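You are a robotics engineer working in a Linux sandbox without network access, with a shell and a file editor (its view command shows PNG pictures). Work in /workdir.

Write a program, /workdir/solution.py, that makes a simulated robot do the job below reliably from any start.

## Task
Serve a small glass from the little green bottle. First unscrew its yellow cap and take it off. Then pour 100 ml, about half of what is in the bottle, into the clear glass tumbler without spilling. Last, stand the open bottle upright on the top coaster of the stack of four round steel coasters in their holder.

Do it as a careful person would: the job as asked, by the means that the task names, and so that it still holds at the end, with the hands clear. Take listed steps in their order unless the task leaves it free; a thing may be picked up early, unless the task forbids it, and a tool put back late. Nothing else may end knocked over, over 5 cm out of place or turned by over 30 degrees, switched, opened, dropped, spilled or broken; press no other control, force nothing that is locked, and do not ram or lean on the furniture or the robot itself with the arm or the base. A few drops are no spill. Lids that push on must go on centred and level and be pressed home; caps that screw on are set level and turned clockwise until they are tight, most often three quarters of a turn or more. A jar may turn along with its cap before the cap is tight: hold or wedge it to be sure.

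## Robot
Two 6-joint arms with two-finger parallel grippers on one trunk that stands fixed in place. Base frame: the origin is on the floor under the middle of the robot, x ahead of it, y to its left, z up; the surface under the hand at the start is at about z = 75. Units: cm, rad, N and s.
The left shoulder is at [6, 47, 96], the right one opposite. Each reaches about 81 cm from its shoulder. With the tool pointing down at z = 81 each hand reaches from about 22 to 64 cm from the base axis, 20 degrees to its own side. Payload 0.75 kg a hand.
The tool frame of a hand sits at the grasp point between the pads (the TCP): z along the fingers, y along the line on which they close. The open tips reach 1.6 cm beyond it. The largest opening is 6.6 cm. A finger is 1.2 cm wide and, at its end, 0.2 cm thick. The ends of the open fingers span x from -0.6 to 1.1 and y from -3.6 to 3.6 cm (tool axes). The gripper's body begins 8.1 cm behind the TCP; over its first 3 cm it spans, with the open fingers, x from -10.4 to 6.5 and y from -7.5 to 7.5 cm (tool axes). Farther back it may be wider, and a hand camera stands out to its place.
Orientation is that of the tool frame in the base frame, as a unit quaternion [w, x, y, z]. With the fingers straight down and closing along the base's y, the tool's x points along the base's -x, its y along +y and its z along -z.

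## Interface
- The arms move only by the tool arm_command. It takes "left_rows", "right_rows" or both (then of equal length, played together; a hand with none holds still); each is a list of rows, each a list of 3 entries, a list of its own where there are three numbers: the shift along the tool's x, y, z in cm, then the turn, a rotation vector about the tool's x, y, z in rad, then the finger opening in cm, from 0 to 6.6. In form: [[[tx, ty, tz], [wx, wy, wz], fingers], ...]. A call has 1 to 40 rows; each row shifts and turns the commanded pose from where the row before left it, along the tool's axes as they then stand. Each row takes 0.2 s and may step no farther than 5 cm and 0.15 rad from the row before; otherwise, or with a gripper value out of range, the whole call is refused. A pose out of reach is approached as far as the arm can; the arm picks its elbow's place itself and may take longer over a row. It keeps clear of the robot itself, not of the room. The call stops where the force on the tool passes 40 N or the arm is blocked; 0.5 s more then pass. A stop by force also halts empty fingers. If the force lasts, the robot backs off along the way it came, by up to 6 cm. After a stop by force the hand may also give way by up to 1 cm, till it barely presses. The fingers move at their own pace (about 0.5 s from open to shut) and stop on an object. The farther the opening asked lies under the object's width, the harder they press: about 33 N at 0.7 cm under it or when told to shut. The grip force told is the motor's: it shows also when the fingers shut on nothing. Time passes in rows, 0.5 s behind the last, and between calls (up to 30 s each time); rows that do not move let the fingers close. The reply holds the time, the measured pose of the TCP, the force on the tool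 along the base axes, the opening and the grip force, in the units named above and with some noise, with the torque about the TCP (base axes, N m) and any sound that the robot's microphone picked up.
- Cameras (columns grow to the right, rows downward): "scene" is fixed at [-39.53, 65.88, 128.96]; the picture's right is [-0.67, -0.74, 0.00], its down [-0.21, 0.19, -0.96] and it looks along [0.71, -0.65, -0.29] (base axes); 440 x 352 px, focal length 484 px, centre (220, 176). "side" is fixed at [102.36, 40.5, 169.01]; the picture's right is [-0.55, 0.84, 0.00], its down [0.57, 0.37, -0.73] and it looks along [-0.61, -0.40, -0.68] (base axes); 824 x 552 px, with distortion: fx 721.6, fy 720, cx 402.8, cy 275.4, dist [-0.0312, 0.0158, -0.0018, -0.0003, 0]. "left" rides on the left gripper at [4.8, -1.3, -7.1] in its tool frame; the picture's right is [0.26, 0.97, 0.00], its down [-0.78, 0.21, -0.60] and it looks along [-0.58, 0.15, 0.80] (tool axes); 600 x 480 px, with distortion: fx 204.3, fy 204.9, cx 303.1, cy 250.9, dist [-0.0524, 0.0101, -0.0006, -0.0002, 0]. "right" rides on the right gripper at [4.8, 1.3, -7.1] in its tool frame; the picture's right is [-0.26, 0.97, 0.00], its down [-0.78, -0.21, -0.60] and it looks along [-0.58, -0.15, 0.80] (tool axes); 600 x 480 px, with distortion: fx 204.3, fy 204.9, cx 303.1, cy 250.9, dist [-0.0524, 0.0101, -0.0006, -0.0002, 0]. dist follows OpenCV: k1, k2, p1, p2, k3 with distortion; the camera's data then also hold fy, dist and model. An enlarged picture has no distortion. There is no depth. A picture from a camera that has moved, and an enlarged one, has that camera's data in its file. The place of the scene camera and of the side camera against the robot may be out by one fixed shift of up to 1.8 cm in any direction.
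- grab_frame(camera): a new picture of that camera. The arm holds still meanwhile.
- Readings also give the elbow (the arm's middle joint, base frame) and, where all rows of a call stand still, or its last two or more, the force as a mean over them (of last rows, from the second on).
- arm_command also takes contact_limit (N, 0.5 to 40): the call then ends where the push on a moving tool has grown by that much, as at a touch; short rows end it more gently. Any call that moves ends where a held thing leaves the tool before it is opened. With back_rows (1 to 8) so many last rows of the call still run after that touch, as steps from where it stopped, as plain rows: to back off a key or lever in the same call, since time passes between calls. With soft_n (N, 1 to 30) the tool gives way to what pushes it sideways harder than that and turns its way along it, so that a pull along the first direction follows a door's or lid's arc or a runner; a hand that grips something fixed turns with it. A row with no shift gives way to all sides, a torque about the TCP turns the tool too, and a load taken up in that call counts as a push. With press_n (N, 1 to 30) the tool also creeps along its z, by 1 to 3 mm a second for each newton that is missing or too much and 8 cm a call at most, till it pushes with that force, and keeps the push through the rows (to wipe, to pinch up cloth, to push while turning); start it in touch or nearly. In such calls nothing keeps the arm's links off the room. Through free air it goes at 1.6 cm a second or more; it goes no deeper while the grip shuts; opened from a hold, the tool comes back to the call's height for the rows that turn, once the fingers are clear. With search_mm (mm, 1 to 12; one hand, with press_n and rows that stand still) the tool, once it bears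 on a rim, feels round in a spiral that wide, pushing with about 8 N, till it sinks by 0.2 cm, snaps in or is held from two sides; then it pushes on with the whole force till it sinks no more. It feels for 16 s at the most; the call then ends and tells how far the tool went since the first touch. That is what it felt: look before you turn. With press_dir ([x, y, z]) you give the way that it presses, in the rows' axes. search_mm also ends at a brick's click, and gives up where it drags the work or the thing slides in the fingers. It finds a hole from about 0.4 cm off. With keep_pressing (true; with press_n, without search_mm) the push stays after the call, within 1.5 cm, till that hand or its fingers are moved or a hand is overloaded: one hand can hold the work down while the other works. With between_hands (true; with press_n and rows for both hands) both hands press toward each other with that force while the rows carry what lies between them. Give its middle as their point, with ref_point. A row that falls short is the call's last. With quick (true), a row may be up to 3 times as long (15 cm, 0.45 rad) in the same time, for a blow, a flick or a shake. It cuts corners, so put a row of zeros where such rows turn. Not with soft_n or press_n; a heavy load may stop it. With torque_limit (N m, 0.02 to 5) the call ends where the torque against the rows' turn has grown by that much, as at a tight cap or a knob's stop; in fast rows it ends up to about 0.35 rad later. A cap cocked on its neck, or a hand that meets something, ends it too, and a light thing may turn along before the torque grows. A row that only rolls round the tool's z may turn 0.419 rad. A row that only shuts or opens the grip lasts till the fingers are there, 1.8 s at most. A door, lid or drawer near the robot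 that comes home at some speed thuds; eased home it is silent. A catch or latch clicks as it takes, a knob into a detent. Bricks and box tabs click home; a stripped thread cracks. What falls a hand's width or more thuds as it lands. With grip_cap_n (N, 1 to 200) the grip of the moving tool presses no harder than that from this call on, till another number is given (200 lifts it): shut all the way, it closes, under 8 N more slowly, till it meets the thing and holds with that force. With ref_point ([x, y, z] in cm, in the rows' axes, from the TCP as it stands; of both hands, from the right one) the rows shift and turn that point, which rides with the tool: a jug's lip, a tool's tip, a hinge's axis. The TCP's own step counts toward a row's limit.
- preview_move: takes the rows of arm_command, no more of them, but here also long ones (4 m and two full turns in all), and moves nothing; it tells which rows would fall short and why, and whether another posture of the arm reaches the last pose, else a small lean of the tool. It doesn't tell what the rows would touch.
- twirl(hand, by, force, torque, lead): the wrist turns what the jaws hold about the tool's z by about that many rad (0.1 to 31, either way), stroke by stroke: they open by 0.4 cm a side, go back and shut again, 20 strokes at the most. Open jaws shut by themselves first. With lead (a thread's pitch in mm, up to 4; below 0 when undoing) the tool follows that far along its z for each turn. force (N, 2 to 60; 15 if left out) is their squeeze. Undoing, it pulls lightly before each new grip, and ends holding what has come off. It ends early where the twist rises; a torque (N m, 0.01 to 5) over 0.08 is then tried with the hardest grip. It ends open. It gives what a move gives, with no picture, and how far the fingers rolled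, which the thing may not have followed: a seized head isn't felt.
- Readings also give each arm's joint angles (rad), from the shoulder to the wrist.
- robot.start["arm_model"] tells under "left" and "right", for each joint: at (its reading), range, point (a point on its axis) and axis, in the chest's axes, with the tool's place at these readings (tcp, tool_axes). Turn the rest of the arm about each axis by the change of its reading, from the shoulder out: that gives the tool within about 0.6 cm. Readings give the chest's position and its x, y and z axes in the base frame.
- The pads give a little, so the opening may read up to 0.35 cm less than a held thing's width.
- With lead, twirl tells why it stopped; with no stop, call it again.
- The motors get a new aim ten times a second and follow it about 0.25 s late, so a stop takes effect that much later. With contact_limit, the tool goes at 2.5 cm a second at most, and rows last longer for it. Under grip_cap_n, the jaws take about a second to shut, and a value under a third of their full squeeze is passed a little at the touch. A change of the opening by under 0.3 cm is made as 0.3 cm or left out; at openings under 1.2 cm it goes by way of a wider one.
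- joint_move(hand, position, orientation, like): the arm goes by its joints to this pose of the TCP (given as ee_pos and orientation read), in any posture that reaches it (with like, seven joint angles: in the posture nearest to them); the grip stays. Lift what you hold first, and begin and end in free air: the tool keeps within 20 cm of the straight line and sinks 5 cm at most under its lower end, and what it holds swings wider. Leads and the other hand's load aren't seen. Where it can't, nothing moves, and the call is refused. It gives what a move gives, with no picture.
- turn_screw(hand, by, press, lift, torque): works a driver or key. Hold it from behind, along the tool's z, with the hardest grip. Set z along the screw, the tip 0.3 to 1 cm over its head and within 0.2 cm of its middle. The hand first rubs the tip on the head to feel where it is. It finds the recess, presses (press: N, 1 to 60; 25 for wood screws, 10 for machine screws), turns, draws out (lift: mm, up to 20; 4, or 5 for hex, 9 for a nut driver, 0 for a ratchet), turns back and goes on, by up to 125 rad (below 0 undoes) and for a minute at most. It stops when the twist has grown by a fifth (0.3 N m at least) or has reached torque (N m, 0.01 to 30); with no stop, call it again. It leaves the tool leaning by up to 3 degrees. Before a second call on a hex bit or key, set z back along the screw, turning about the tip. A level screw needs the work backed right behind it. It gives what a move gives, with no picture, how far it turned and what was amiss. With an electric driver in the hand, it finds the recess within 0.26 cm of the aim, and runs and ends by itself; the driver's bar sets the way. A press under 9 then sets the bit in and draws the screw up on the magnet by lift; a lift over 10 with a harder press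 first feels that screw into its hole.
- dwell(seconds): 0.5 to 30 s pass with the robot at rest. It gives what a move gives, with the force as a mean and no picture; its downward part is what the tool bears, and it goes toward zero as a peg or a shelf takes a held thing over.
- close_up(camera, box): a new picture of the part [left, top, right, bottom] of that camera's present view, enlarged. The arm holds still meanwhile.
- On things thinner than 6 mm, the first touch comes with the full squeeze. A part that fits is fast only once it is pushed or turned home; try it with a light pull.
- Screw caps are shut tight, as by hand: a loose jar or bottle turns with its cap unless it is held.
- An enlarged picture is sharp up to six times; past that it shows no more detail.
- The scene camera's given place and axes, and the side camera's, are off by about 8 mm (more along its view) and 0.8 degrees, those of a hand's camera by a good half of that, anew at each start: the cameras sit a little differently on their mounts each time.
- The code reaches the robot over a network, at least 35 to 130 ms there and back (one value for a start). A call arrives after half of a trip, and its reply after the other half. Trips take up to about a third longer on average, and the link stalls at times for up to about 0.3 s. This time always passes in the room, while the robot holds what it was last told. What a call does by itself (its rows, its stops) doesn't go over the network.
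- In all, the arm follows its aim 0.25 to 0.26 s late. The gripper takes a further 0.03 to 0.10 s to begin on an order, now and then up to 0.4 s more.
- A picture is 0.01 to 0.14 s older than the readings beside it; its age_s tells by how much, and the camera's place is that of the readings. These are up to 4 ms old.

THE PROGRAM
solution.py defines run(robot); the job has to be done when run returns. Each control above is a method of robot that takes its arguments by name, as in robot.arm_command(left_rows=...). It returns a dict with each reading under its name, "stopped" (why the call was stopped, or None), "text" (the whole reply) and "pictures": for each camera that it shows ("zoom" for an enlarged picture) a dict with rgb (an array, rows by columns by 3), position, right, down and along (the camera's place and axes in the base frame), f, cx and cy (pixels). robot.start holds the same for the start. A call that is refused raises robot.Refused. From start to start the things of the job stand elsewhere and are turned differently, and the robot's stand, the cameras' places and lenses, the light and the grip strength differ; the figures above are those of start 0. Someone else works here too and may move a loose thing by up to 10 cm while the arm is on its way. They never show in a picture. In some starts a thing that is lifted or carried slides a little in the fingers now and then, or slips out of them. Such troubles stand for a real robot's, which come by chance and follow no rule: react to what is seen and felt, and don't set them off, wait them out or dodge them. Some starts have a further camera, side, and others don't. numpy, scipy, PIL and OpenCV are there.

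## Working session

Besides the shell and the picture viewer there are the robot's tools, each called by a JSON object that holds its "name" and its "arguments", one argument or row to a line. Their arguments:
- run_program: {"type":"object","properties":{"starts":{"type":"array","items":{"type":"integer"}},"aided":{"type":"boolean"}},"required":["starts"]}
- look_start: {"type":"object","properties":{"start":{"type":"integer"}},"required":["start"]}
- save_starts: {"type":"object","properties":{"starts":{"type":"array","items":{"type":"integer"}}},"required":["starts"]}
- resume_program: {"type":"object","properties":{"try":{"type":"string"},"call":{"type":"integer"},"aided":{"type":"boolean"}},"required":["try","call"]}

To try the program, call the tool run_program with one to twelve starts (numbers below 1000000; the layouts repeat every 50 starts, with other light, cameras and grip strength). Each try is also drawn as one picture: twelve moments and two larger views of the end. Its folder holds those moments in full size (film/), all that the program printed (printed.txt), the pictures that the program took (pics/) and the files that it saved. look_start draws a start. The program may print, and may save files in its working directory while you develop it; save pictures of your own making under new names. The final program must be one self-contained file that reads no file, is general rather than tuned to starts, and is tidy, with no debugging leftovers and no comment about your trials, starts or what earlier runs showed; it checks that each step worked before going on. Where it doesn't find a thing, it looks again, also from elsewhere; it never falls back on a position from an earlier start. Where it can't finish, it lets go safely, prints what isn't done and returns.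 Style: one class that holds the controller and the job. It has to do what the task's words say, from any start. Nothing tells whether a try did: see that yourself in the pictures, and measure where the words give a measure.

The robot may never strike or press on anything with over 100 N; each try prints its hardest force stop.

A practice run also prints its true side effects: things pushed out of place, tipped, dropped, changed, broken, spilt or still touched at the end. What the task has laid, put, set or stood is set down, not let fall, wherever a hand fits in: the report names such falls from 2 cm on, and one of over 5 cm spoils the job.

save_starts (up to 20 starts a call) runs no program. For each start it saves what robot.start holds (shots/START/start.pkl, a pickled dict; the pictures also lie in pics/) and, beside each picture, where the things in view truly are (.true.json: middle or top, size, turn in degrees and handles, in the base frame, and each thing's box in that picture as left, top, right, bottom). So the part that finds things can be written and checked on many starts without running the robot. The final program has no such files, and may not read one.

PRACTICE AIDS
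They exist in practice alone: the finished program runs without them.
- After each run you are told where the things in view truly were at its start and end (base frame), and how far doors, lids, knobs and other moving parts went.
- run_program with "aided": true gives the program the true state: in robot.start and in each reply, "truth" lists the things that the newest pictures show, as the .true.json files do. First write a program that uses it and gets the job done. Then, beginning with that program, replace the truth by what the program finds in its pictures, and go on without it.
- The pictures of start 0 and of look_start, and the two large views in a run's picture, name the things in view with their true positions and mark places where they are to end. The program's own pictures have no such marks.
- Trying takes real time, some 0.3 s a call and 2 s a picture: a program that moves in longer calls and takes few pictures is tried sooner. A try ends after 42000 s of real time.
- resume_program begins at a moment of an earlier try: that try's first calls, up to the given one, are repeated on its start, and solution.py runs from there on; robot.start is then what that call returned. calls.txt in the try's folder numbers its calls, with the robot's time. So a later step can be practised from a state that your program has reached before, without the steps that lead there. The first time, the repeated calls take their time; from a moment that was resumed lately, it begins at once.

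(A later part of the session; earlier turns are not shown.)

```bash
cd /workdir; cat src/15_arm.py src/20_core.py src/80_run.py src/90_dev.py mk.sh exp_wet.py exp_damp.py
```

```text
def arm_geometry(start, hand):
    """Shoulder, link lengths and limits; joints count as yaw, lift, elbow, twist, bend and roll."""
    model = start["arm_model"][hand]
    points, axes = np.array(model["point"]), np.array(model["axis"])
    links = np.diff([points[1], points[3], points[5], model["tcp"]], axis=0)
    signs = np.sign([axes[0] @ UP, 1, 1, axes[4] @ links[1], 1, axes[6] @ links[2]])
    crook = angle(links[0], UP) * np.sign(links[0] @ links[1]) - model["at"][1]
    zero = np.array([0, crook, -crook, 0, 0, 0])
    limits = np.array(model["range"])[JOINTS] + zero[:, None]
    limits[2, 0] = 0.55  # with a straighter elbow, friction alone reads as an overload
    return Record(shoulder=points[1] + start["chest position"], lengths=np.linalg.norm(links, axis=1),
                  signs=signs, zero=zero, low=limits[:, 0], high=limits[:, 1], inward=-deg(40) * SIDE[hand])


def forward(arm, q):
    """Position and axes of the tool at these joint angles."""
    upper = rot(UP * q[0]) @ rot([0, q[1], 0])
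    fore = upper @ rot([0, q[2], 0])
    axes = fore @ rot(UP * q[3]) @ rot([0, q[4], 0]) @ rot(UP * q[5])
    return arm.shoulder + arm.lengths @ np.array([upper[:, 2], fore[:, 2], axes[:, 2]]), axes


def inverse(arm, position, axes, twist=0.0):
    """Joint angles for a pose: the forearm near this twist, or turned inward if the hand points down."""
    upper, fore, hand = arm.lengths
    wrist = position - hand * axes[:, 2] - arm.shoulder
    elbow = np.arccos(np.clip((wrist @ wrist - upper ** 2 - fore ** 2) / (2 * upper * fore), -1, 1))
    lift = angle(wrist, UP) - np.arctan2(fore * np.sin(elbow), upper + fore * np.cos(elbow))
    usual = np.interp(-axes[2, 2], (0.3, 0.42), (twist, arm.inward))
    rest = (rot(UP * heading(wrist)) @ rot([0, lift + elbow, 0]) @ rot(UP * usual)).T @ axes
    x, y, z = rest[:, 2]
    turn = np.arctan(x * y / (x * x + 1e-5))
    bend = np.arctan2(x * np.cos(turn) + y * np.sin(turn), z)
    roll = heading(((rot(UP * turn) @ rot([0, bend, 0])).T @ rest)[:, 0])
    return np.array([heading(wrist), lift, elbow, usual + turn, bend, roll])


def in_range(arm, q, margin=0.03):
    return bool(np.all((q > arm.low + margin) & (q < arm.high - margin)))


class Job:
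    """The controller of both arms and their cameras, and the steps of the job."""

    def __init__(self, robot):
        self.robot = robot
        self.reading = robot.start
        self.arms = {hand: arm_geometry(robot.start, hand) for hand in SIDE}
        for hand, arm in self.arms.items():
            arm.aim, arm.slack, arm.opening = self.joints(hand), np.zeros(6), OPEN
            arm.lens, arm.mount, arm.mount_merit = None, np.zeros(3), 0.0
        self.shapes = {"bottle": CAPPED, "coasters": COASTERS, "tumbler": TUMBLER, "cap": CAP}
        self.places = {}
        self.holder, self.helper = "left", "right"
        # While the bottle is held: its axis in the holder's tool frame, as read and as the holder sees it.
        self.held_axis, self.seen_axis, self.grip_height = None, None, GRIP_HEIGHT
        self.served, self.placed = 0.0, False

    # ---- Readings and moves

    def call(self, name, **arguments):
        reply = getattr(self.robot, name)(**arguments)
        if "left_ee_pos" in reply:
            self.reading = reply
        return reply

    def pose(self, hand):
        w, x, y, z = self.reading[hand + "_orientation"]
        return np.array(self.reading[hand + "_ee_pos"], float), Rotation.from_quat([x, y, z, w]).as_matrix()

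    def position(self, hand):
        return self.pose(hand)[0]

    def joints(self, hand):
        arm = self.arms[hand]
        return np.array(self.reading[hand + "_joint angles"])[JOINTS] * arm.signs + arm.zero

    def width(self, hand):
        return self.reading[hand + "_gripper_width"]

    def bearing(self, hand, position):
        """The yaw that keeps a hand at this position in the plane of its arm."""
        return heading(position - self.arms[hand].shoulder)

    def span(self, hand, position):
        return distance(position, self.arms[hand].shoulder)

    def radial(self, hand, position, pitch, roll=0.0):
        return position, tool_frame(self.bearing(hand, position), pitch, roll)

    def reachable(self, hand, position, axes):
        return in_range(self.arms[hand], inverse(self.arms[hand], position, axes))

    def send(self, hand, aims):
        """Commands a run of joint aims as rows; tells whether they all ran."""
        arm, rows, ends = self.arms[hand], [], []
        position, axes = forward(arm, arm.aim)
        for before, aim in zip([arm.aim] + aims, aims):
            goal, goal_axes = forward(arm, aim)
            parts = int(max(np.linalg.norm(goal - position) / 4.5, np.linalg.norm(rotvec(axes.T @ goal_axes)) / 0.14)) + 1
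            for q in np.linspace(before, aim, parts + 1)[1:]:
                goal, goal_axes = forward(arm, q)
                rows.append([(axes.T @ (goal - position)).tolist(), rotvec(axes.T @ goal_axes).tolist(), arm.opening])
                ends.append(q)
                position, axes = goal, goal_axes
        for first in range(0, len(rows), 40):
            reply = self.call("arm_command", **{hand + "_rows": rows[first:first + 40]})
            arm.aim = ends[:first + 40][-1]
            if reply["stopped"] or "short" in reply["text"]:
                arm.aim, arm.slack = self.joints(hand), np.zeros(6)
                return False
        return True

    def follow(self, hand, way):
        """Leads the readings through joint angles: each aim runs ahead by the joint's friction and sag."""
        arm, aims = self.arms[hand], []
        here = self.joints(hand)
        sag = arm.aim - here - arm.slack
        for q in way:
            friction = FRICTION * [1, self.span(hand, forward(arm, q)[0]) / 50, 1, 1, 1, 1]
            arm.slack = np.clip(arm.slack + 4 * (q - here), -friction, friction)
            aims.append(q + arm.slack + sag)
            here = q
        return self.send(hand, aims)

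    def go(self, hand, *poses, pace=2.5):
        """Moves smoothly through the poses at about pace cm a row."""
        arm = self.arms[hand]
        way = [self.joints(hand)]
        for pose in poses:
            way.append(inverse(arm, *pose, np.clip(way[-1][3], -1, 1)))
        way = np.array(way)
        if not all(in_range(arm, q, 0) for q in way[1:]):
            raise RuntimeError(f"the {hand} hand cannot reach {np.round(poses[-1][0])}")
        places = np.array([forward(arm, q)[0] for q in way])
        effort = np.maximum(np.linalg.norm(np.diff(places, axis=0), axis=1), 25 * np.abs(np.diff(way, axis=0)).max(1))
        effort = np.r_[0, np.cumsum(effort + 1e-6)]
        share = np.linspace(0, 1, int(1.25 * effort[-1] / pace) + 2)[1:]
        share -= 0.5 * np.sin(2 * np.pi * share) / (2 * np.pi)
        way = np.column_stack([np.interp(share * effort[-1], effort, column) for column in way.T])
        for _ in range(4):
            arrived = self.follow(hand, way)
            self.check_hold()
            if arrived:
                return
            way = way[np.argmin(np.linalg.norm(way - self.joints(hand), axis=1)):]
        raise RuntimeError(f"the {hand} arm is blocked")

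    def settle(self, hand, position, axes, within=0.25, pace=1.5):
        for _ in range(4):
            self.go(hand, (position, axes), pace=pace)
            now, now_axes = self.pose(hand)
            if max(np.linalg.norm(now - position), 12 * np.linalg.norm(rotvec(now_axes.T @ axes))) < within:
                return

    def shift(self, hand, by, pace=1.5):
        position, axes = self.pose(hand)
        self.go(hand, (position + by / 2, axes), (position + by, axes), pace=pace)

    def fingers(self, hand, opening, rows=3):
        self.arms[hand].opening = opening
        self.send(hand, [self.arms[hand].aim] * rows)

    def lower(self, hand, depth, give):
        """Lowers the hand until it has stood still for give cm of its aim's way down."""
        start, axes = self.pose(hand)
        lost = 0.0
        while lost < give:
            height = self.position(hand)[2]
            if height < start[2] - depth:
                raise RuntimeError("there is nothing underneath to set it on")
            self.follow(hand, [inverse(self.arms[hand], at_height(start, height - 0.6), axes)])
            sunk = height - self.position(hand)[2]
            lost = lost + 0.6 - sunk if sunk < 0.3 else 0.0

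    def check_hold(self):
        if self.held_axis is not None and self.width(self.holder) < 4.5:
            self.held_axis = None
            raise RuntimeError("the bottle has slipped out of the fingers")

    # ---- Seeing

    def picture(self, hand, box=None):
        reply = self.call("close_up", camera=hand, box=box) if box else self.call("grab_frame", camera=hand)
        pic = {key: np.asarray(value) for key, value in reply["pictures"]["zoom" if box else hand].items()}
        arm, (position, axes) = self.arms[hand], self.pose(hand)
        if not box:
            arm.lens = dict(pic, position=axes.T @ (pic["position"] - position),
                            **{key: axes.T @ pic[key] for key in ("right", "down", "along")})
            if self.width(hand) > OPEN - 0.15:
                shift, merit = fit_mount(pic, position, axes)
                if merit > arm.mount_merit:
                    arm.mount, arm.mount_merit = shift, merit
        return dict(pic, position=pic["position"] + axes @ arm.mount)

    def close_up(self, hand, centre, radius):
        """An enlarged picture of a ball in the room, or as much of it as is in view."""
        lens, (position, axes) = self.arms[hand].lens, self.pose(hand)
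        centre = axes.T @ (centre - position) - self.arms[hand].mount
        turns = np.linspace(0, 2 * np.pi, 16)
        ring = np.c_[np.cos(turns), np.sin(turns), 0 * turns] @ turn_onto(UP, centre - lens["position"]).T
        size = np.array(lens["rgb"].shape[1::-1])
        pixels = np.clip(project(lens, centre + radius * ring), 0, size)
        half = size * np.clip((np.ptp(pixels, axis=0) / size).max(), 1 / 6, 1) / 2
        middle = np.clip((pixels.min(0) + pixels.max(0)) / 2, half, size - half)
        return self.picture(hand, [int(v) for v in np.r_[middle - half, middle + half]])



def run(robot):
    Job(robot).run()

import pickle, time, traceback
np.set_printoptions(suppress=True, linewidth=250, precision=2)
class Dev(Job):
    """dev only"""
    def __init__(self, robot):
        self.log = []; self.truth = {}; self.wall = time.time(); self.tag = ''; self.out = open('notes.txt', 'w')
        self.note(robot.start)
        super().__init__(robot)
    def note(self, r):
        for t in r.get('truth', []):
            if t['name'] != 'steel coaster': self.truth[t['name']] = t
    def true(self, name):
        t = self.truth.get({'bottle': 'smoothie bottle', 'coasters': 'coaster holder'}.get(name, name))
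        return np.r_[t['centre'][:2], t['foot_top_z'][0]] if t else np.full(3, np.nan)
    def call(self, name, **k):
        r = super().call(name, **k); self.note(r)
        if r.get('stopped') or 'short' in r['text']: self.say('STOP', name, r['stopped'], [l for l in r['text'].split('\n') if not l.startswith(('left_','right_','chest','truth'))][:4], r.get('left_force'), r.get('right_force'))
        if 'sound' in r: self.say('SOUND', r['sound'])
        return r
    def picture(self, hand, box=None):
        pic = super().picture(hand, box)
        self.log.append(dict(pic=dict(pic, rgb=cv2.imencode('.png', pic['rgb'])[1]), hand=hand, box=box, tag=self.tag, t=self.reading['t'], truth=dict(self.truth),
                             pose={h: self.pose(h) for h in self.arms}, q={h: self.joints(h) for h in self.arms}, places=dict(self.places), held=self.held_axis))
        return pic
    def say(self, *a):
        print(f"[{self.reading['t']:.1f} w{time.time()-self.wall:.0f} p{len(self.log)}]", *a, file=self.out, flush=True)
    def bottle(self):
        t = self.truth.get('smoothie bottle'); return f"B{t['centre']} tilt {t['tilt']}" if t else ''
    def save(self): pickle.dump(self.log, open('log.pkl', 'wb'))
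    def survey(self):
        self.tag = 'survey'; super().survey()
        self.say('survey', *[f"{n} {(self.places[n]-self.true(n))[:2]}" for n in self.places if n != 'cap'])
    def standing(self, hand, name, pics, near=None):
        fits = super().standing(hand, name, pics, near); self.log[-1].setdefault('fits', []).extend((name, f) for f in fits[:1])
        self.say(' see', hand[0], name, *[f"q{f.quality:.2f} e{f.place-self.true(name)} a{np.degrees(angle(f.axis,UP)):.1f}" for f in fits[:1]], *[f'{f.quality:.2f}' for f in fits[1:]])
        return fits
    def sight(self, hand, name):
        self.tag = name; return super().sight(hand, name)
    def compare(self, name, thing):
        self.tag = 'cmp'; before = self.places[name], self.pose(self.holder)[1] @ self.held_axis; a = super().compare(name, thing)
        self.log[-1]['fits'] = [(name, thing), ('bottle', LAST[0])]
        p, R = self.pose(self.holder); t = self.truth.get('smoothie bottle')
        self.say(' cmp', name, f'q{LAST[0].quality:.2f}', 'dplace', self.places[name] - before[0], f'daxis {np.degrees(angle(before[1], a)):.1f} tilt {np.degrees(angle(a, UP)):.1f}', 'mid', p - 0.2 * a - self.places[name],
                 'true', (t['centre'] - self.true(name), t['tilt']) if t else '')
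        return a
    def study_grip(self):
        self.tag = 'grip'; a = self.seen_axis
        try: super().study_grip()
        finally: self.say(f' grip h{self.grip_height:.2f}', self.seen_axis, 'NOFIT' if a is self.seen_axis else '', self.width(self.holder))
    def gauge(self, glass):
        self.tag = 'gauge'; n = len(self.log); super().gauge(glass)
        for e in self.log[n:]: e['fits'] = [('tumbler', glass)]
        self.say(f' gauge {self.served:.1f} tilt {np.degrees(angle(self.pose(self.holder)[1] @ self.held_axis, UP)):.1f}', self.position(self.holder), self.bottle())
        return self.served
    def recover(self, *a, **k):
        self.say('RECOVER', MISHAP[0]); super().recover(*a, **k)
    def work(self):
        try: super().work()
        except Exception as e: MISHAP[0] = str(e); self.say(traceback.format_exc(limit=-3)); raise
    def refit(self, name, fit):
        self.tag = 'refit'; f = super().refit(name, fit); self.log[-1]['fits'] = [(name, f)]; self.say(' refit', name, f'q{f.quality:.2f}', f.foot - fit.foot, f'{np.degrees(angle(f.axis, fit.axis)):.1f}'); return f
    def fingers(self, hand, opening, rows=3):
        before = self.position(hand); super().fingers(hand, opening, rows)
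        self.say(' fingers', hand, opening, self.width(hand), 'at', self.position(hand), 'moved', self.position(hand) - before, self.bottle(), 'lid', self.truth.get('lid', {}).get('centre'))
    def lower(self, hand, depth, give):
        before = self.position(hand); super().lower(hand, depth, give); self.say(' lower', hand, before, self.position(hand), self.reading[hand + '_force'])
    def follow(self, hand, way):
        r = super().follow(hand, way); F = np.linalg.norm(self.reading[hand + '_force'])
        if F > 30: self.say(' force', hand, round(F), self.position(hand), self.joints(hand))
        return r
for _n in 'take_bottle stand_at uncap grip_cap unscrew put_cap_down pour stand_on_coasters let_go watch carry'.split():
    def _wrap(n):
        def f(self, *a, **k):
            r = getattr(Job, n)(self, *a, **k); self.say(n.upper(), r if isinstance(r, bool) else '', self.holder[0].upper(), self.position(self.holder), self.joints(self.holder)[1:], 'helper', self.position(self.helper), self.bottle()); return r
        return f
    setattr(Dev, _n, _wrap(_n))
MISHAP = ['']; LAST = [None]; _find = find_shape
def find_shape(*a, **k):
    r = _find(*a, **k); LAST[0] = r[0] if r else None; return r
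#!/bin/bash
# mk.sh            -> final program;  mk.sh exp.py -> dev program
if [ -z "$1" ]; then cat src/[0-8]*.py > solution.py; else cat src/[0-79]*.py $1 > solution.py; fi
python3 -m py_compile solution.py && wc -l solution.py
def run(robot):
    c = Dev(robot)
    try: c.run()
    except Exception: c.say(traceback.format_exc()); print('CRASH')
    finally: c.save()
class Damp(Dev):
    def stream(self, glass, tilt):
        self.streamed = True; return tilt + deg(20)
    def gauge(self, glass):
        super().gauge(glass); self.served = 100.0 * hasattr(self, 'streamed')
def run(robot):
    c = Damp(robot)
    try: c.run()
    except Exception: c.say(traceback.format_exc()); print('CRASH')
    finally: c.save()
```

```bash
cd /workdir; cat src/30_job.py
```

```text
    def standing(self, hand, name, pics, near=None):
        """The fits of a thing that stand upright on the table, each with its place once it is levelled."""
        position = self.position(hand)
        fits = find_shape(pics, self.shapes[name], near)
        for fit in fits:
            fit.place = position + turn_onto(fit.axis, UP) @ (fit.foot - position)
        return [fit for fit in fits if abs(fit.place[2] - TABLE_Z) < 2.5 and angle(fit.axis, UP) < deg(10)]

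    def sight(self, hand, name):
        """Looks closely at where a thing stood; gives its fit, or None."""
        place, half = self.places[name], self.shapes[name].profile[-1][0] / 2
        fits = self.standing(hand, name, [self.close_up(hand, place + half * UP, half + 7)], place)
        if fits:
            self.places[name] = at_height(fits[0].place, TABLE_Z)
        return fits[0] if fits else None

    def expect(self, hand, name):
        fit = self.sight(hand, name)
        if fit is None:
            raise RuntimeError(f"the {hand} hand does not see the {name} where expected")
        return fit

    def look_out(self, hand, lookout=LOOKOUTS[0]):
        position = mirrored(hand, lookout)
        self.go(hand, (position, facing(WORK_MIDDLE - position)), pace=3.5)

    def survey(self):
        """Looks from one lookout after another until two of them agree on each thing's place."""
        seen = {name: [] for name in ["tumbler", "coasters"] + ["bottle"] * (self.held_axis is None)}
        for lookout, hand in product(LOOKOUTS, [hand for hand in SIDE if self.arms[hand].opening > 5]):
            self.look_out(hand, lookout)
            self.picture(hand)
            pics = [self.close_up(hand, WORK_MIDDLE + (x, y, 0), 17) for x, y in product((-10, 10), (-11, 11))]
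            for name in list(seen):
                fits = self.standing(hand, name, pics)
                pairs = [pair for pair in product(fits, seen[name]) if distance(pair[0].place, pair[1].place) < 4.5]
                seen[name] += fits
                if pairs:
                    one, other = max(pairs, key=lambda pair: pair[0].quality + pair[1].quality)
                    self.places[name] = at_height((one.place + other.place) / 2, TABLE_Z)
                    del seen[name]
            if not seen:
                return
        if set(seen) - set(self.places):
            raise RuntimeError("cannot find the " + " or the ".join(seen))

    def watch(self, name):
        """Brings the helper's camera to a place from which it sees a thing well; gives the thing's fit."""
        hand, (elevation, azimuths) = self.helper, WATCH_FROM[name]
        self.arms[hand].opening = OPEN
        for azimuth in azimuths:
            yaw = self.bearing(self.holder, self.places[name]) + SIDE[hand] * deg(azimuth)
            back = along(yaw) * np.cos(deg(elevation)) + UP * np.sin(deg(elevation))
            axes = facing(-back, -SIDE[hand] * deg(13))
            position = self.places[name] + 7 * UP + 31 * back - axes @ self.arms[hand].lens["position"]
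            if self.reachable(hand, position, axes) and self.reachable(hand, position + 6 * UP, axes):
                self.go(hand, (position + 6 * UP, axes), (position, axes), pace=3.5)
                fit = self.sight(hand, name)
                if fit:
                    return fit
        raise RuntimeError(f"the {hand} hand does not see the {name} where expected")

    def compare(self, name, thing):
        """Fits the held bottle beside a thing and corrects the thing's place by it; gives the bottle's true axis."""
        position, axes = self.pose(self.holder)
        level, axis = turn_onto(thing.axis, UP), axes @ self.held_axis
        middle = thing.foot + level.T @ (position - self.places[name])
        pic = self.close_up(self.helper, middle, 12)
        fits = []
        for lean in [np.zeros(3)] + [deg(7) * along(yaw) for yaw in deg([0, 90, 180, 270])]:
            guess = rot(lean) @ level.T @ axis
            fits += find_shape([pic], self.shapes["bottle"], middle - GRIP_HEIGHT * guess, guess)
            if any(fit.quality > 1.3 * LEAST_QUALITY for fit in fits):
                break
        if not fits:
            raise RuntimeError(f"the {self.helper} hand does not see the bottle")
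        fit = max(fits, key=lambda fit: fit.quality)
        self.places[name] = position - level @ (fit.foot + GRIP_HEIGHT * fit.axis - thing.foot)
        return level @ fit.axis

    def study_grip(self):
        """Follows the bottle with the holder's own camera, should it have slid or tipped between the fingers."""
        (position, axes), pic = self.pose(self.holder), self.picture(self.holder)
        axis, before = axes @ self.seen_axis, self.grip_height
        fits = [fit_shape(pic, self.shapes["bottle"], position - height * axis, axis, 0.4, deg(4))
                for height in before + 0.5 * np.arange(-3, 10)]
        fit = max(fits, key=lambda fit: fit.quality - 0.02 * abs((position - fit.foot) @ fit.axis - before))
        if fit.quality > LEAST_QUALITY:
            self.held_axis = turn_onto(self.seen_axis, axes.T @ fit.axis) @ self.held_axis
            self.seen_axis, self.grip_height = axes.T @ fit.axis, (position - fit.foot) @ fit.axis
        if before <= LOOSE_HEIGHT < self.grip_height:
            raise RuntimeError("the bottle has slid in the fingers")

    def refit(self, name, fit):
        """Fits a thing anew where the helper has just seen it."""
        pic = self.close_up(self.helper, fit.foot + 4 * fit.axis, 9)
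        fit = fit_shape(pic, self.shapes[name], fit.foot, fit.axis, 0.3, deg(1.5))
        if fit.quality < 0.7 * LEAST_QUALITY:
            raise RuntimeError(f"the {self.helper} hand has lost sight of the {name}")
        return fit

    # ---- Planning

    def clearance(self, poses, names=("tumbler", "coasters", "cap"), points=HAND):
        """The least gap from points that ride on a hand to the named things and the stand, up to 3 cm."""
        points = np.vstack([position + points @ axes.T for position, axes in poses])
        x, y, z = points.T
        gaps = [3.0, *np.maximum(x - STAND_X, z - STAND_Z), *np.maximum(CLUTTER_Y - y, z - CLUTTER_Z)]
        for name in set(names) & set(self.places):
            heights, radii = np.array([row[:2] for row in self.shapes[name].profile]).T
            over = z - TABLE_Z - heights[-1] - 0.5
            gaps += list(np.maximum(distance(points, self.places[name]) - radii.max(), over))
        return min(gaps)

    def side_grip(self, hand, place, run_up):
        """The merit and yaw of a hand's best way to hold the bottle at a place."""
        grip, options = place + GRIP_HEIGHT * UP, [(-np.inf, 0.0)]
        for turn in deg(np.arange(-40, 41, 5)):
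            yaw = self.bearing(hand, place) + turn
            axes = tool_frame(yaw, GRIP_PITCH)
            poses = [(grip - back * axes[:, 2], axes) for back in np.linspace(0, run_up, 4)]
            if all(self.reachable(hand, *pose) for pose in poses):
                strain = max(0, self.span(hand, grip - 20 * axes[:, 2]) + 19 - LIFT_REACH)
                options.append((self.clearance(poses) - 2 * abs(turn) - 0.5 * strain, yaw))
        return max(options)

    def hands_for(self, name, reach):
        """The hands that have a thing within this reach, or else the nearer one."""
        spans = {hand: self.span(hand, self.places[name]) for hand in SIDE}
        return [hand for hand in SIDE if spans[hand] <= max(reach, min(spans.values()))]

    def free_spots(self, helper_reach, avoid=("tumbler", "coasters", "cap")):
        """Free places that both hands reach; first those nearest to the things that stand on the table."""
        centre = (self.places["tumbler"] + self.places["coasters"]) / 2
        spots = [at_height(centre + (x, y, 0), TABLE_Z) for x, y in product(np.arange(-27, 27, 1.5), repeat=2)]
        spots = [spot for spot in spots
                 if self.span(self.helper, spot) < helper_reach and self.span(self.holder, spot) < LIFT_REACH - 2
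                 and all(distance(spot, self.places[name]) > ELBOW_ROOM[name] for name in set(avoid) & set(self.places))]
        if not spots:
            raise RuntimeError("there is no free place on the table")
        return sorted(spots, key=lambda spot: distance(spot, centre))

    def holding(self, position, tilt=0.0, yaw=None, lean=0.0):
        """The holder's pose that has the bottle upright, or tipped to the hand's outer side, or leaning back."""
        yaw = self.bearing(self.holder, position) if yaw is None else yaw
        roll = -heading(-self.held_axis) - SIDE[self.holder] * tilt
        return position, tool_frame(yaw, np.arcsin(-self.held_axis[2]) - lean, roll)

    def sparing(self, position, tilt=0.0):
        """As holding, but leaning back so far that the shoulder need not raise the bottle."""
        leans = deg(np.linspace(0, 25, 11))
        lifts = [inverse(self.arms[self.holder], *self.holding(position, tilt, lean=lean))[1] for lean in leans]
        return self.holding(position, tilt, lean=np.interp(self.joints(self.holder)[1], lifts, leans))

    def pouring(self, tilt, height=3.8):
        """The holder's pose beside the tumbler's rim; from 45 degrees of tilt on, the lip is over its middle."""
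        hand, rim = self.holder, self.places["tumbler"] + GLASS_RIM * UP
        beside = SIDE[hand] * np.interp(tilt, (0, deg(45)), (11.5, 7.5))
        yaw = self.bearing(hand, rim) - np.arcsin(beside / self.span(hand, rim))
        position = rim + height * UP - beside * along(yaw + np.pi / 2) + 1.0 * along(yaw)
        return (self.sparing if self.span(hand, position) > LIFT_REACH else self.holding)(position, tilt)

    def route(self, goal, yaw):
        """Level stretches of poses to a goal, along the curve on which the bottle can stay lowest."""
        hand, (position, axes) = self.holder, self.pose(self.holder)
        load = np.vstack([HAND] + [2.8 * along(turn)[[2, 0, 1]] - height * self.held_axis
                                   for turn in np.arange(0, 6, 0.8) for height in (self.grip_height, 0)])
        gap = np.clip(self.clearance([(position, axes)], points=load) - 0.3, 0.5, 2.0)
        levels = TABLE_Z + self.grip_height + np.array([CARRY_LIFT, 4.1, 6.0, 12.0])
        share = np.linspace(0, 1, 15)
        yaws = np.interp(share, (0, 1), (heading(axes[:, 2]), yaw))

        def least_height(point, yaw):
            for z in levels if self.span(hand, point) < LIFT_REACH else np.maximum(levels, goal[2]):
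                if self.clearance([self.holding(at_height(point, z), yaw=yaw)], points=load) > gap:
                    break
            return z

        options = []
        for bow in (0, -4, 4, -8, 8):
            points = np.linspace(position, goal, 15) + bow * np.outer(np.sin(np.pi * share), unit(np.cross(goal - position, UP)))
            heights = np.array([least_height(*step) for step in zip(points, yaws)])
            heights = np.maximum(heights[1:], heights[:-1])
            strain = max(LIFT_REACH, self.span(hand, points).max())
            options.append((heights.mean() + 0.02 * abs(bow) + 2 * strain, points, heights))
        _, points, heights = min(options, key=lambda option: option[0])
        stretches = []
        for z, steps in groupby(range(len(heights)), key=heights.item):
            steps = list(steps)
            stretches.append([self.holding(at_height(points[k], z), yaw=yaws[k]) for k in steps + [steps[-1] + 1]])
        return stretches + [[self.holding(goal, yaw=yaw)]]

    # ---- Handling the bottle

    def take_bottle(self, hand):
        """Grips the bottle from the side, looking again after each stretch of the way in."""
        self.holder, self.helper = hand, OTHER[hand]
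        self.arms[hand].opening = OPEN
        place = self.places["bottle"]
        self.go(hand, self.radial(hand, place + 21 * UP - 12 * along(self.bearing(hand, place)), deg(45)), pace=3.5)
        self.expect(hand, "bottle")
        self.sight(hand, "tumbler")
        place = self.places["bottle"]
        merit, yaw = self.side_grip(hand, place, 9)
        if merit < -2:
            raise RuntimeError("there is no room to grip the bottle")
        axes = tool_frame(yaw, GRIP_PITCH)
        start = place + GRIP_HEIGHT * UP - 9 * axes[:, 2]
        above = start + 12 * UP
        self.go(hand, self.radial(hand, above, GRIP_PITCH), (above, axes), (start, axes))
        for back in (5.5, 3.0, -0.3):
            fit = self.expect(hand, "bottle")
            grip = fit.place + GRIP_HEIGHT * UP
            if np.linalg.norm(np.cross(grip - self.position(hand), axes[:, 2])) > back / 2 + 1.4:
                raise RuntimeError("the bottle is not in front of the fingers")
            self.settle(hand, grip - back * axes[:, 2], turn_onto(UP, fit.axis) @ axes)
        self.fingers(hand, 4.0, 4)
        if not 4.6 < self.width(hand) < 5.9:
            raise RuntimeError("the fingers have missed the bottle")
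        axes = self.pose(hand)[1]
        self.held_axis, self.seen_axis, self.grip_height = axes.T @ UP, axes.T @ fit.axis, GRIP_HEIGHT
        self.places["bottle"] = at_height(self.position(hand), TABLE_Z)

    def pick_up(self, preferred):
        """Takes the bottle, if no hand has it, with a preferred hand if that can lift it and has room."""
        if self.held_axis is None:
            merits = {hand: self.side_grip(hand, self.places["bottle"], 9)[0] + 2 * (hand in preferred) + SIDE[hand] / 2
                      for hand in self.hands_for("bottle", LIFT_REACH)}
            self.take_bottle(max(merits, key=merits.get))

    def hold_with(self, hands):
        """Gets the bottle into one of these hands, passing it over by way of the table if need be."""
        self.pick_up(hands)
        if self.holder not in hands:
            self.look_out(self.helper)
            self.stand_at(max(self.free_spots(LIFT_REACH - 2)[:50], key=lambda spot: min(
                self.side_grip(hand, spot, 9)[0] for hand in SIDE) - 0.15 * (abs(spot[1]) + distance(spot, WORK_MIDDLE))))
            self.let_go(self.holder)
            self.take_bottle(self.helper)

    def carry(self, goal, yaw=None):
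        """Takes the upright bottle to a place for the hand, looking at the grip after each stretch."""
        hand, position = self.holder, self.position(self.holder)
        excess = self.span(hand, position) - LIFT_REACH
        if excess > 0 and not self.bottle_stands():
            inward = along(self.bearing(hand, position))
            self.go(hand, *(self.sparing(position - back * inward) for back in np.linspace(0, excess + 1, 4)[1:]), pace=1.5)
        for stretch in self.route(goal, self.bearing(hand, goal) if yaw is None else yaw):
            if abs(stretch[0][0][2] - self.position(hand)[2]) > 0.8:
                self.settle(hand, *stretch[0], within=0.7, pace=2)
                self.study_grip()
            if len(stretch) > 1:
                self.go(hand, *stretch[1:], pace=2)
                self.study_grip()

    def bottle_stands(self):
        return self.position(self.holder)[2] - self.grip_height < TABLE_Z + 1.4

    def stand_at(self, spot):
        """Stands the bottle on the table and keeps hold of it."""
        self.carry(spot + (self.grip_height + CARRY_LIFT) * UP, self.side_grip(self.holder, spot, 3)[1])
        self.set_down()

    def set_down(self):
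        self.lower(self.holder, 4.5, 1.2)
        self.places["bottle"] = at_height(self.position(self.holder), TABLE_Z)

    def let_go(self, hand):
        """Opens a hand, draws it up clear of what it held and takes it back to its lookout."""
        if hand == self.holder:
            self.held_axis = None
        self.fingers(hand, OPEN)
        position, axes = self.pose(hand)
        if position[2] < TABLE_Z + 24:
            self.shift(hand, 10 * unit(UP - 0.35 * axes[:, 2]))
        self.look_out(hand)

    # ---- The cap

    def grip_cap(self):
        """Lines the helper up with the bottle's axis from above and shuts it on the cap."""
        hand = self.helper
        self.arms[hand].opening = 5.6
        position, axes = self.radial(hand, self.places["bottle"] + (CAP_HEIGHT + 7) * UP, deg(86), CAP_ROLL)
        self.go(hand, (position, axes), pace=4)
        for height in (3.2, 0.0):
            fit = self.expect(hand, "bottle")
            axes = turn_onto(axes[:, 2], -fit.axis) @ axes
            self.settle(hand, fit.foot + (CAP_HEIGHT + height) * fit.axis, axes)
        self.fingers(hand, 2.8, 4)
        if not self.has_cap():
            raise RuntimeError("the fingers have missed the cap")

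    def has_cap(self):
        return 3.6 < self.width(self.helper) < 4.4

    def unscrew(self):
        """Turns the cap as far as the wrist goes; tells whether it then lifts off without the bottle."""
        hand = self.helper
        position, axes = self.pose(hand)
        self.go(hand, (position - 0.3 * axes[:, 2], axes @ rot(-2 * CAP_ROLL * UP)), pace=4)
        gap = self.position(hand)[2] - self.position(self.holder)[2]
        self.shift(hand, 3 * UP)
        if self.has_cap() and self.position(hand)[2] - self.position(self.holder)[2] > gap + 1.5:
            return True
        self.shift(hand, -2 * UP)
        self.fingers(hand, 5.2)
        self.shift(hand, 6 * UP)
        return False

    def uncap(self):
        self.pick_up(self.hands_for("tumbler", POUR_REACH))
        if not self.bottle_stands() or self.span(self.helper, self.places["bottle"]) > TOP_DOWN_REACH:
            self.stand_at(max(self.free_spots(TOP_DOWN_REACH)[:8], key=lambda spot: self.side_grip(self.holder, spot, 3)[0]))
        for _ in range(4):
            self.grip_cap()
            if self.unscrew():
                self.shapes["bottle"] = UNCAPPED
                position, axes = self.pose(self.helper)
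                inward = along(self.bearing(self.helper, position))
                return self.go(self.helper, (position + 2 * UP - inward, axes), (position + 4 * UP - 8 * inward, axes))
        raise RuntimeError("the cap does not come off")

    def take_aside(self, spot):
        """Carries the bottle to a free place from which it leaves the helper room at a spot."""
        def merit(goal):
            position, axes = self.holding(goal)
            room = min(distance(position + HAND @ axes.T, spot).min() - 9, self.clearance([(position, axes)]), 2.3)
            return room - 0.1 * np.linalg.norm(goal - spot)

        self.carry(max((place + (self.grip_height + lift) * UP
                        for place in self.free_spots(np.inf) for lift in (CARRY_LIFT, 6)), key=merit))
        self.places["bottle"] = at_height(self.position(self.holder), TABLE_Z)

    def put_cap_down(self):
        """Lays the cap on the table; a held bottle is first taken out of the way."""
        hand, holding = self.helper, self.held_axis is not None
        spot = self.free_spots(TOP_DOWN_REACH)[0] if holding else self.free_spots(TOP_DOWN_REACH + 4, self.places)[0]
        if holding:
            self.take_aside(spot)
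        rolls = [self.radial(hand, spot + 2 * UP, np.pi / 2, roll) for roll in np.linspace(-2.4, 2.4, 13)]
        axes = max(rolls, key=lambda pose: self.clearance([pose], self.places))[1]
        self.go(hand, (spot + 22 * UP, axes), (spot + 12 * UP, axes), (spot + 3.5 * UP, axes), pace=3)
        self.lower(hand, 4, 0.6)
        self.places["cap"] = spot
        self.fingers(hand, 5.6)
        self.go(hand, (spot + 8 * UP, axes), (spot + 22 * UP, axes))

    # ---- Pouring and setting down

    def gauge(self, glass):
        """Reads the tumbler's content; the mean of a few pictures evens out the waves."""
        pics = [self.close_up(self.helper, glass.foot + 4 * glass.axis, 7) for _ in range(3 if self.served > 5 else 1)]
        self.served = np.mean([juice_volume(pic, glass) for pic in pics])
        return self.served

    def roll_to(self, tilt):
        """Tips the bottle by the holder's last joint alone, which shakes the juice least."""
        aim = self.joints(self.holder)
        aim[-1] = inverse(self.arms[self.holder], *self.pouring(tilt))[-1]
        self.follow(self.holder, np.linspace(self.joints(self.holder), aim, 3)[1:])
        self.check_hold()

    def stream(self, glass, tilt):
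        """Tips on in steps that shrink as the level nears the mark; gives the last tilt."""
        while self.gauge(glass) < SERVING_ML - 2:
            tilt += deg(np.clip((SERVING_ML - self.served) / 24, 0.3, 2.4))
            if tilt > MOST_TILT:
                raise RuntimeError("the level in the tumbler does not rise")
            self.roll_to(tilt)
        return tilt

    def pour(self):
        """Tips the bottle over the tumbler by the level that the helper sees."""
        self.hold_with(self.hands_for("tumbler", POUR_REACH))
        hand, glass = self.holder, self.watch("tumbler")
        self.carry(self.pouring(0, 5.5)[0])
        try:
            for tilt, height in ((deg(15), 5.5), (deg(33), 5.0), (DRY_TILT, 3.8)):
                self.settle(hand, *self.pouring(tilt, height), within=0.5)
                glass = self.refit("tumbler", glass)
                self.compare("tumbler", glass)
            self.settle(hand, *self.pouring(tilt), within=0.4)
            while self.served < SERVING_ML - SHORTFALL_ML:
                self.roll_to(tilt)
                tilt = self.stream(glass, tilt)
                self.roll_to(tilt - deg(10))
                self.call("dwell", seconds=1.5)
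                self.gauge(glass)
        finally:
            if self.held_axis is not None:
                self.go(hand, self.pouring(deg(25)), self.pouring(0), pace=2)

    def stand_on_coasters(self):
        """Sets the bottle on the top coaster, lets go and draws the hand away."""
        self.hold_with(self.hands_for("coasters", 0))
        hand, top = self.holder, (COASTERS.profile[-1][0] + GRIP_HEIGHT) * UP
        yaw = self.bearing(hand, self.places["coasters"]) + SIDE[hand] * deg(15)
        self.carry(self.places["coasters"] + top + 3.5 * UP, yaw)
        stack = self.watch("coasters")
        for height in (2.2, 1.4, 0.8):
            axis = self.pose(hand)[1].T @ self.compare("coasters", stack)
            self.held_axis = unit(self.held_axis + 2 * axis)
            self.settle(hand, *self.holding(self.places["coasters"] + top + height * UP, yaw=yaw))
        self.lower(hand, 3, 1.2)
        axis = self.compare("coasters", stack)
        if np.linalg.norm(self.position(hand) - top - self.places["coasters"]) > 1 or angle(axis, UP) > deg(6):
            raise RuntimeError("the bottle does not stand square on the coaster")
        self.let_go(hand)
        foot = stack.foot + COASTERS.profile[-1][0] * stack.axis
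        fits = find_shape([self.close_up(self.helper, foot + 7 * stack.axis, 12)], self.shapes["bottle"], foot, stack.axis)
        self.placed = any(np.linalg.norm(fit.foot - foot) < 2 for fit in fits)

    # ---- The whole job

    def work(self):
        """Takes those steps that are still to do."""
        self.survey()
        if self.shapes["bottle"] is CAPPED:
            self.uncap()
        if self.has_cap():
            if self.held_axis is None:
                self.take_bottle(self.holder)
            self.put_cap_down()
        if self.served < SERVING_ML - SHORTFALL_ML:
            self.pour()
        self.stand_on_coasters()

    def recover(self, keep_hold=True):
        """Clears the hands away after a mishap. The bottle is stood down unless it may and can stay in the hand."""
        if self.shapes["bottle"] is CAPPED or not self.has_cap():
            self.let_go(self.helper)
        if self.held_axis is not None:
            if keep_hold and self.grip_height <= LOOSE_HEIGHT:
                return None if self.bottle_stands() else self.take_aside(self.places["tumbler"])
            if self.bottle_stands():
                self.set_down()
            else:
                self.stand_at(self.free_spots(np.inf)[0])
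        self.let_go(self.holder)

    def run(self):
        for hand in SIDE:
            self.picture(hand)
        steps = [self.work]
        for attempt in range(ATTEMPTS + 1):
            try:
                for step in steps:
                    step()
                break
            except (RuntimeError, self.robot.Refused) as mishap:
                print("Mishap:", mishap)
            steps = [self.recover, self.work] if attempt < ATTEMPTS - 1 else [self.give_up]
        self.report()

    def give_up(self):
        if self.shapes["bottle"] is UNCAPPED and self.has_cap():
            self.put_cap_down()
        self.recover(keep_hold=False)

    def report(self):
        print(f"About {self.served:.0f} ml are in the tumbler.")
        for step, done in (("unscrewing the cap", self.shapes["bottle"] is UNCAPPED),
                           ("pouring 100 ml", self.served >= SERVING_ML - SHORTFALL_ML),
                           ("standing the bottle on the coasters", self.placed)):
            print("Done:" if done else "Not done:", step)
```

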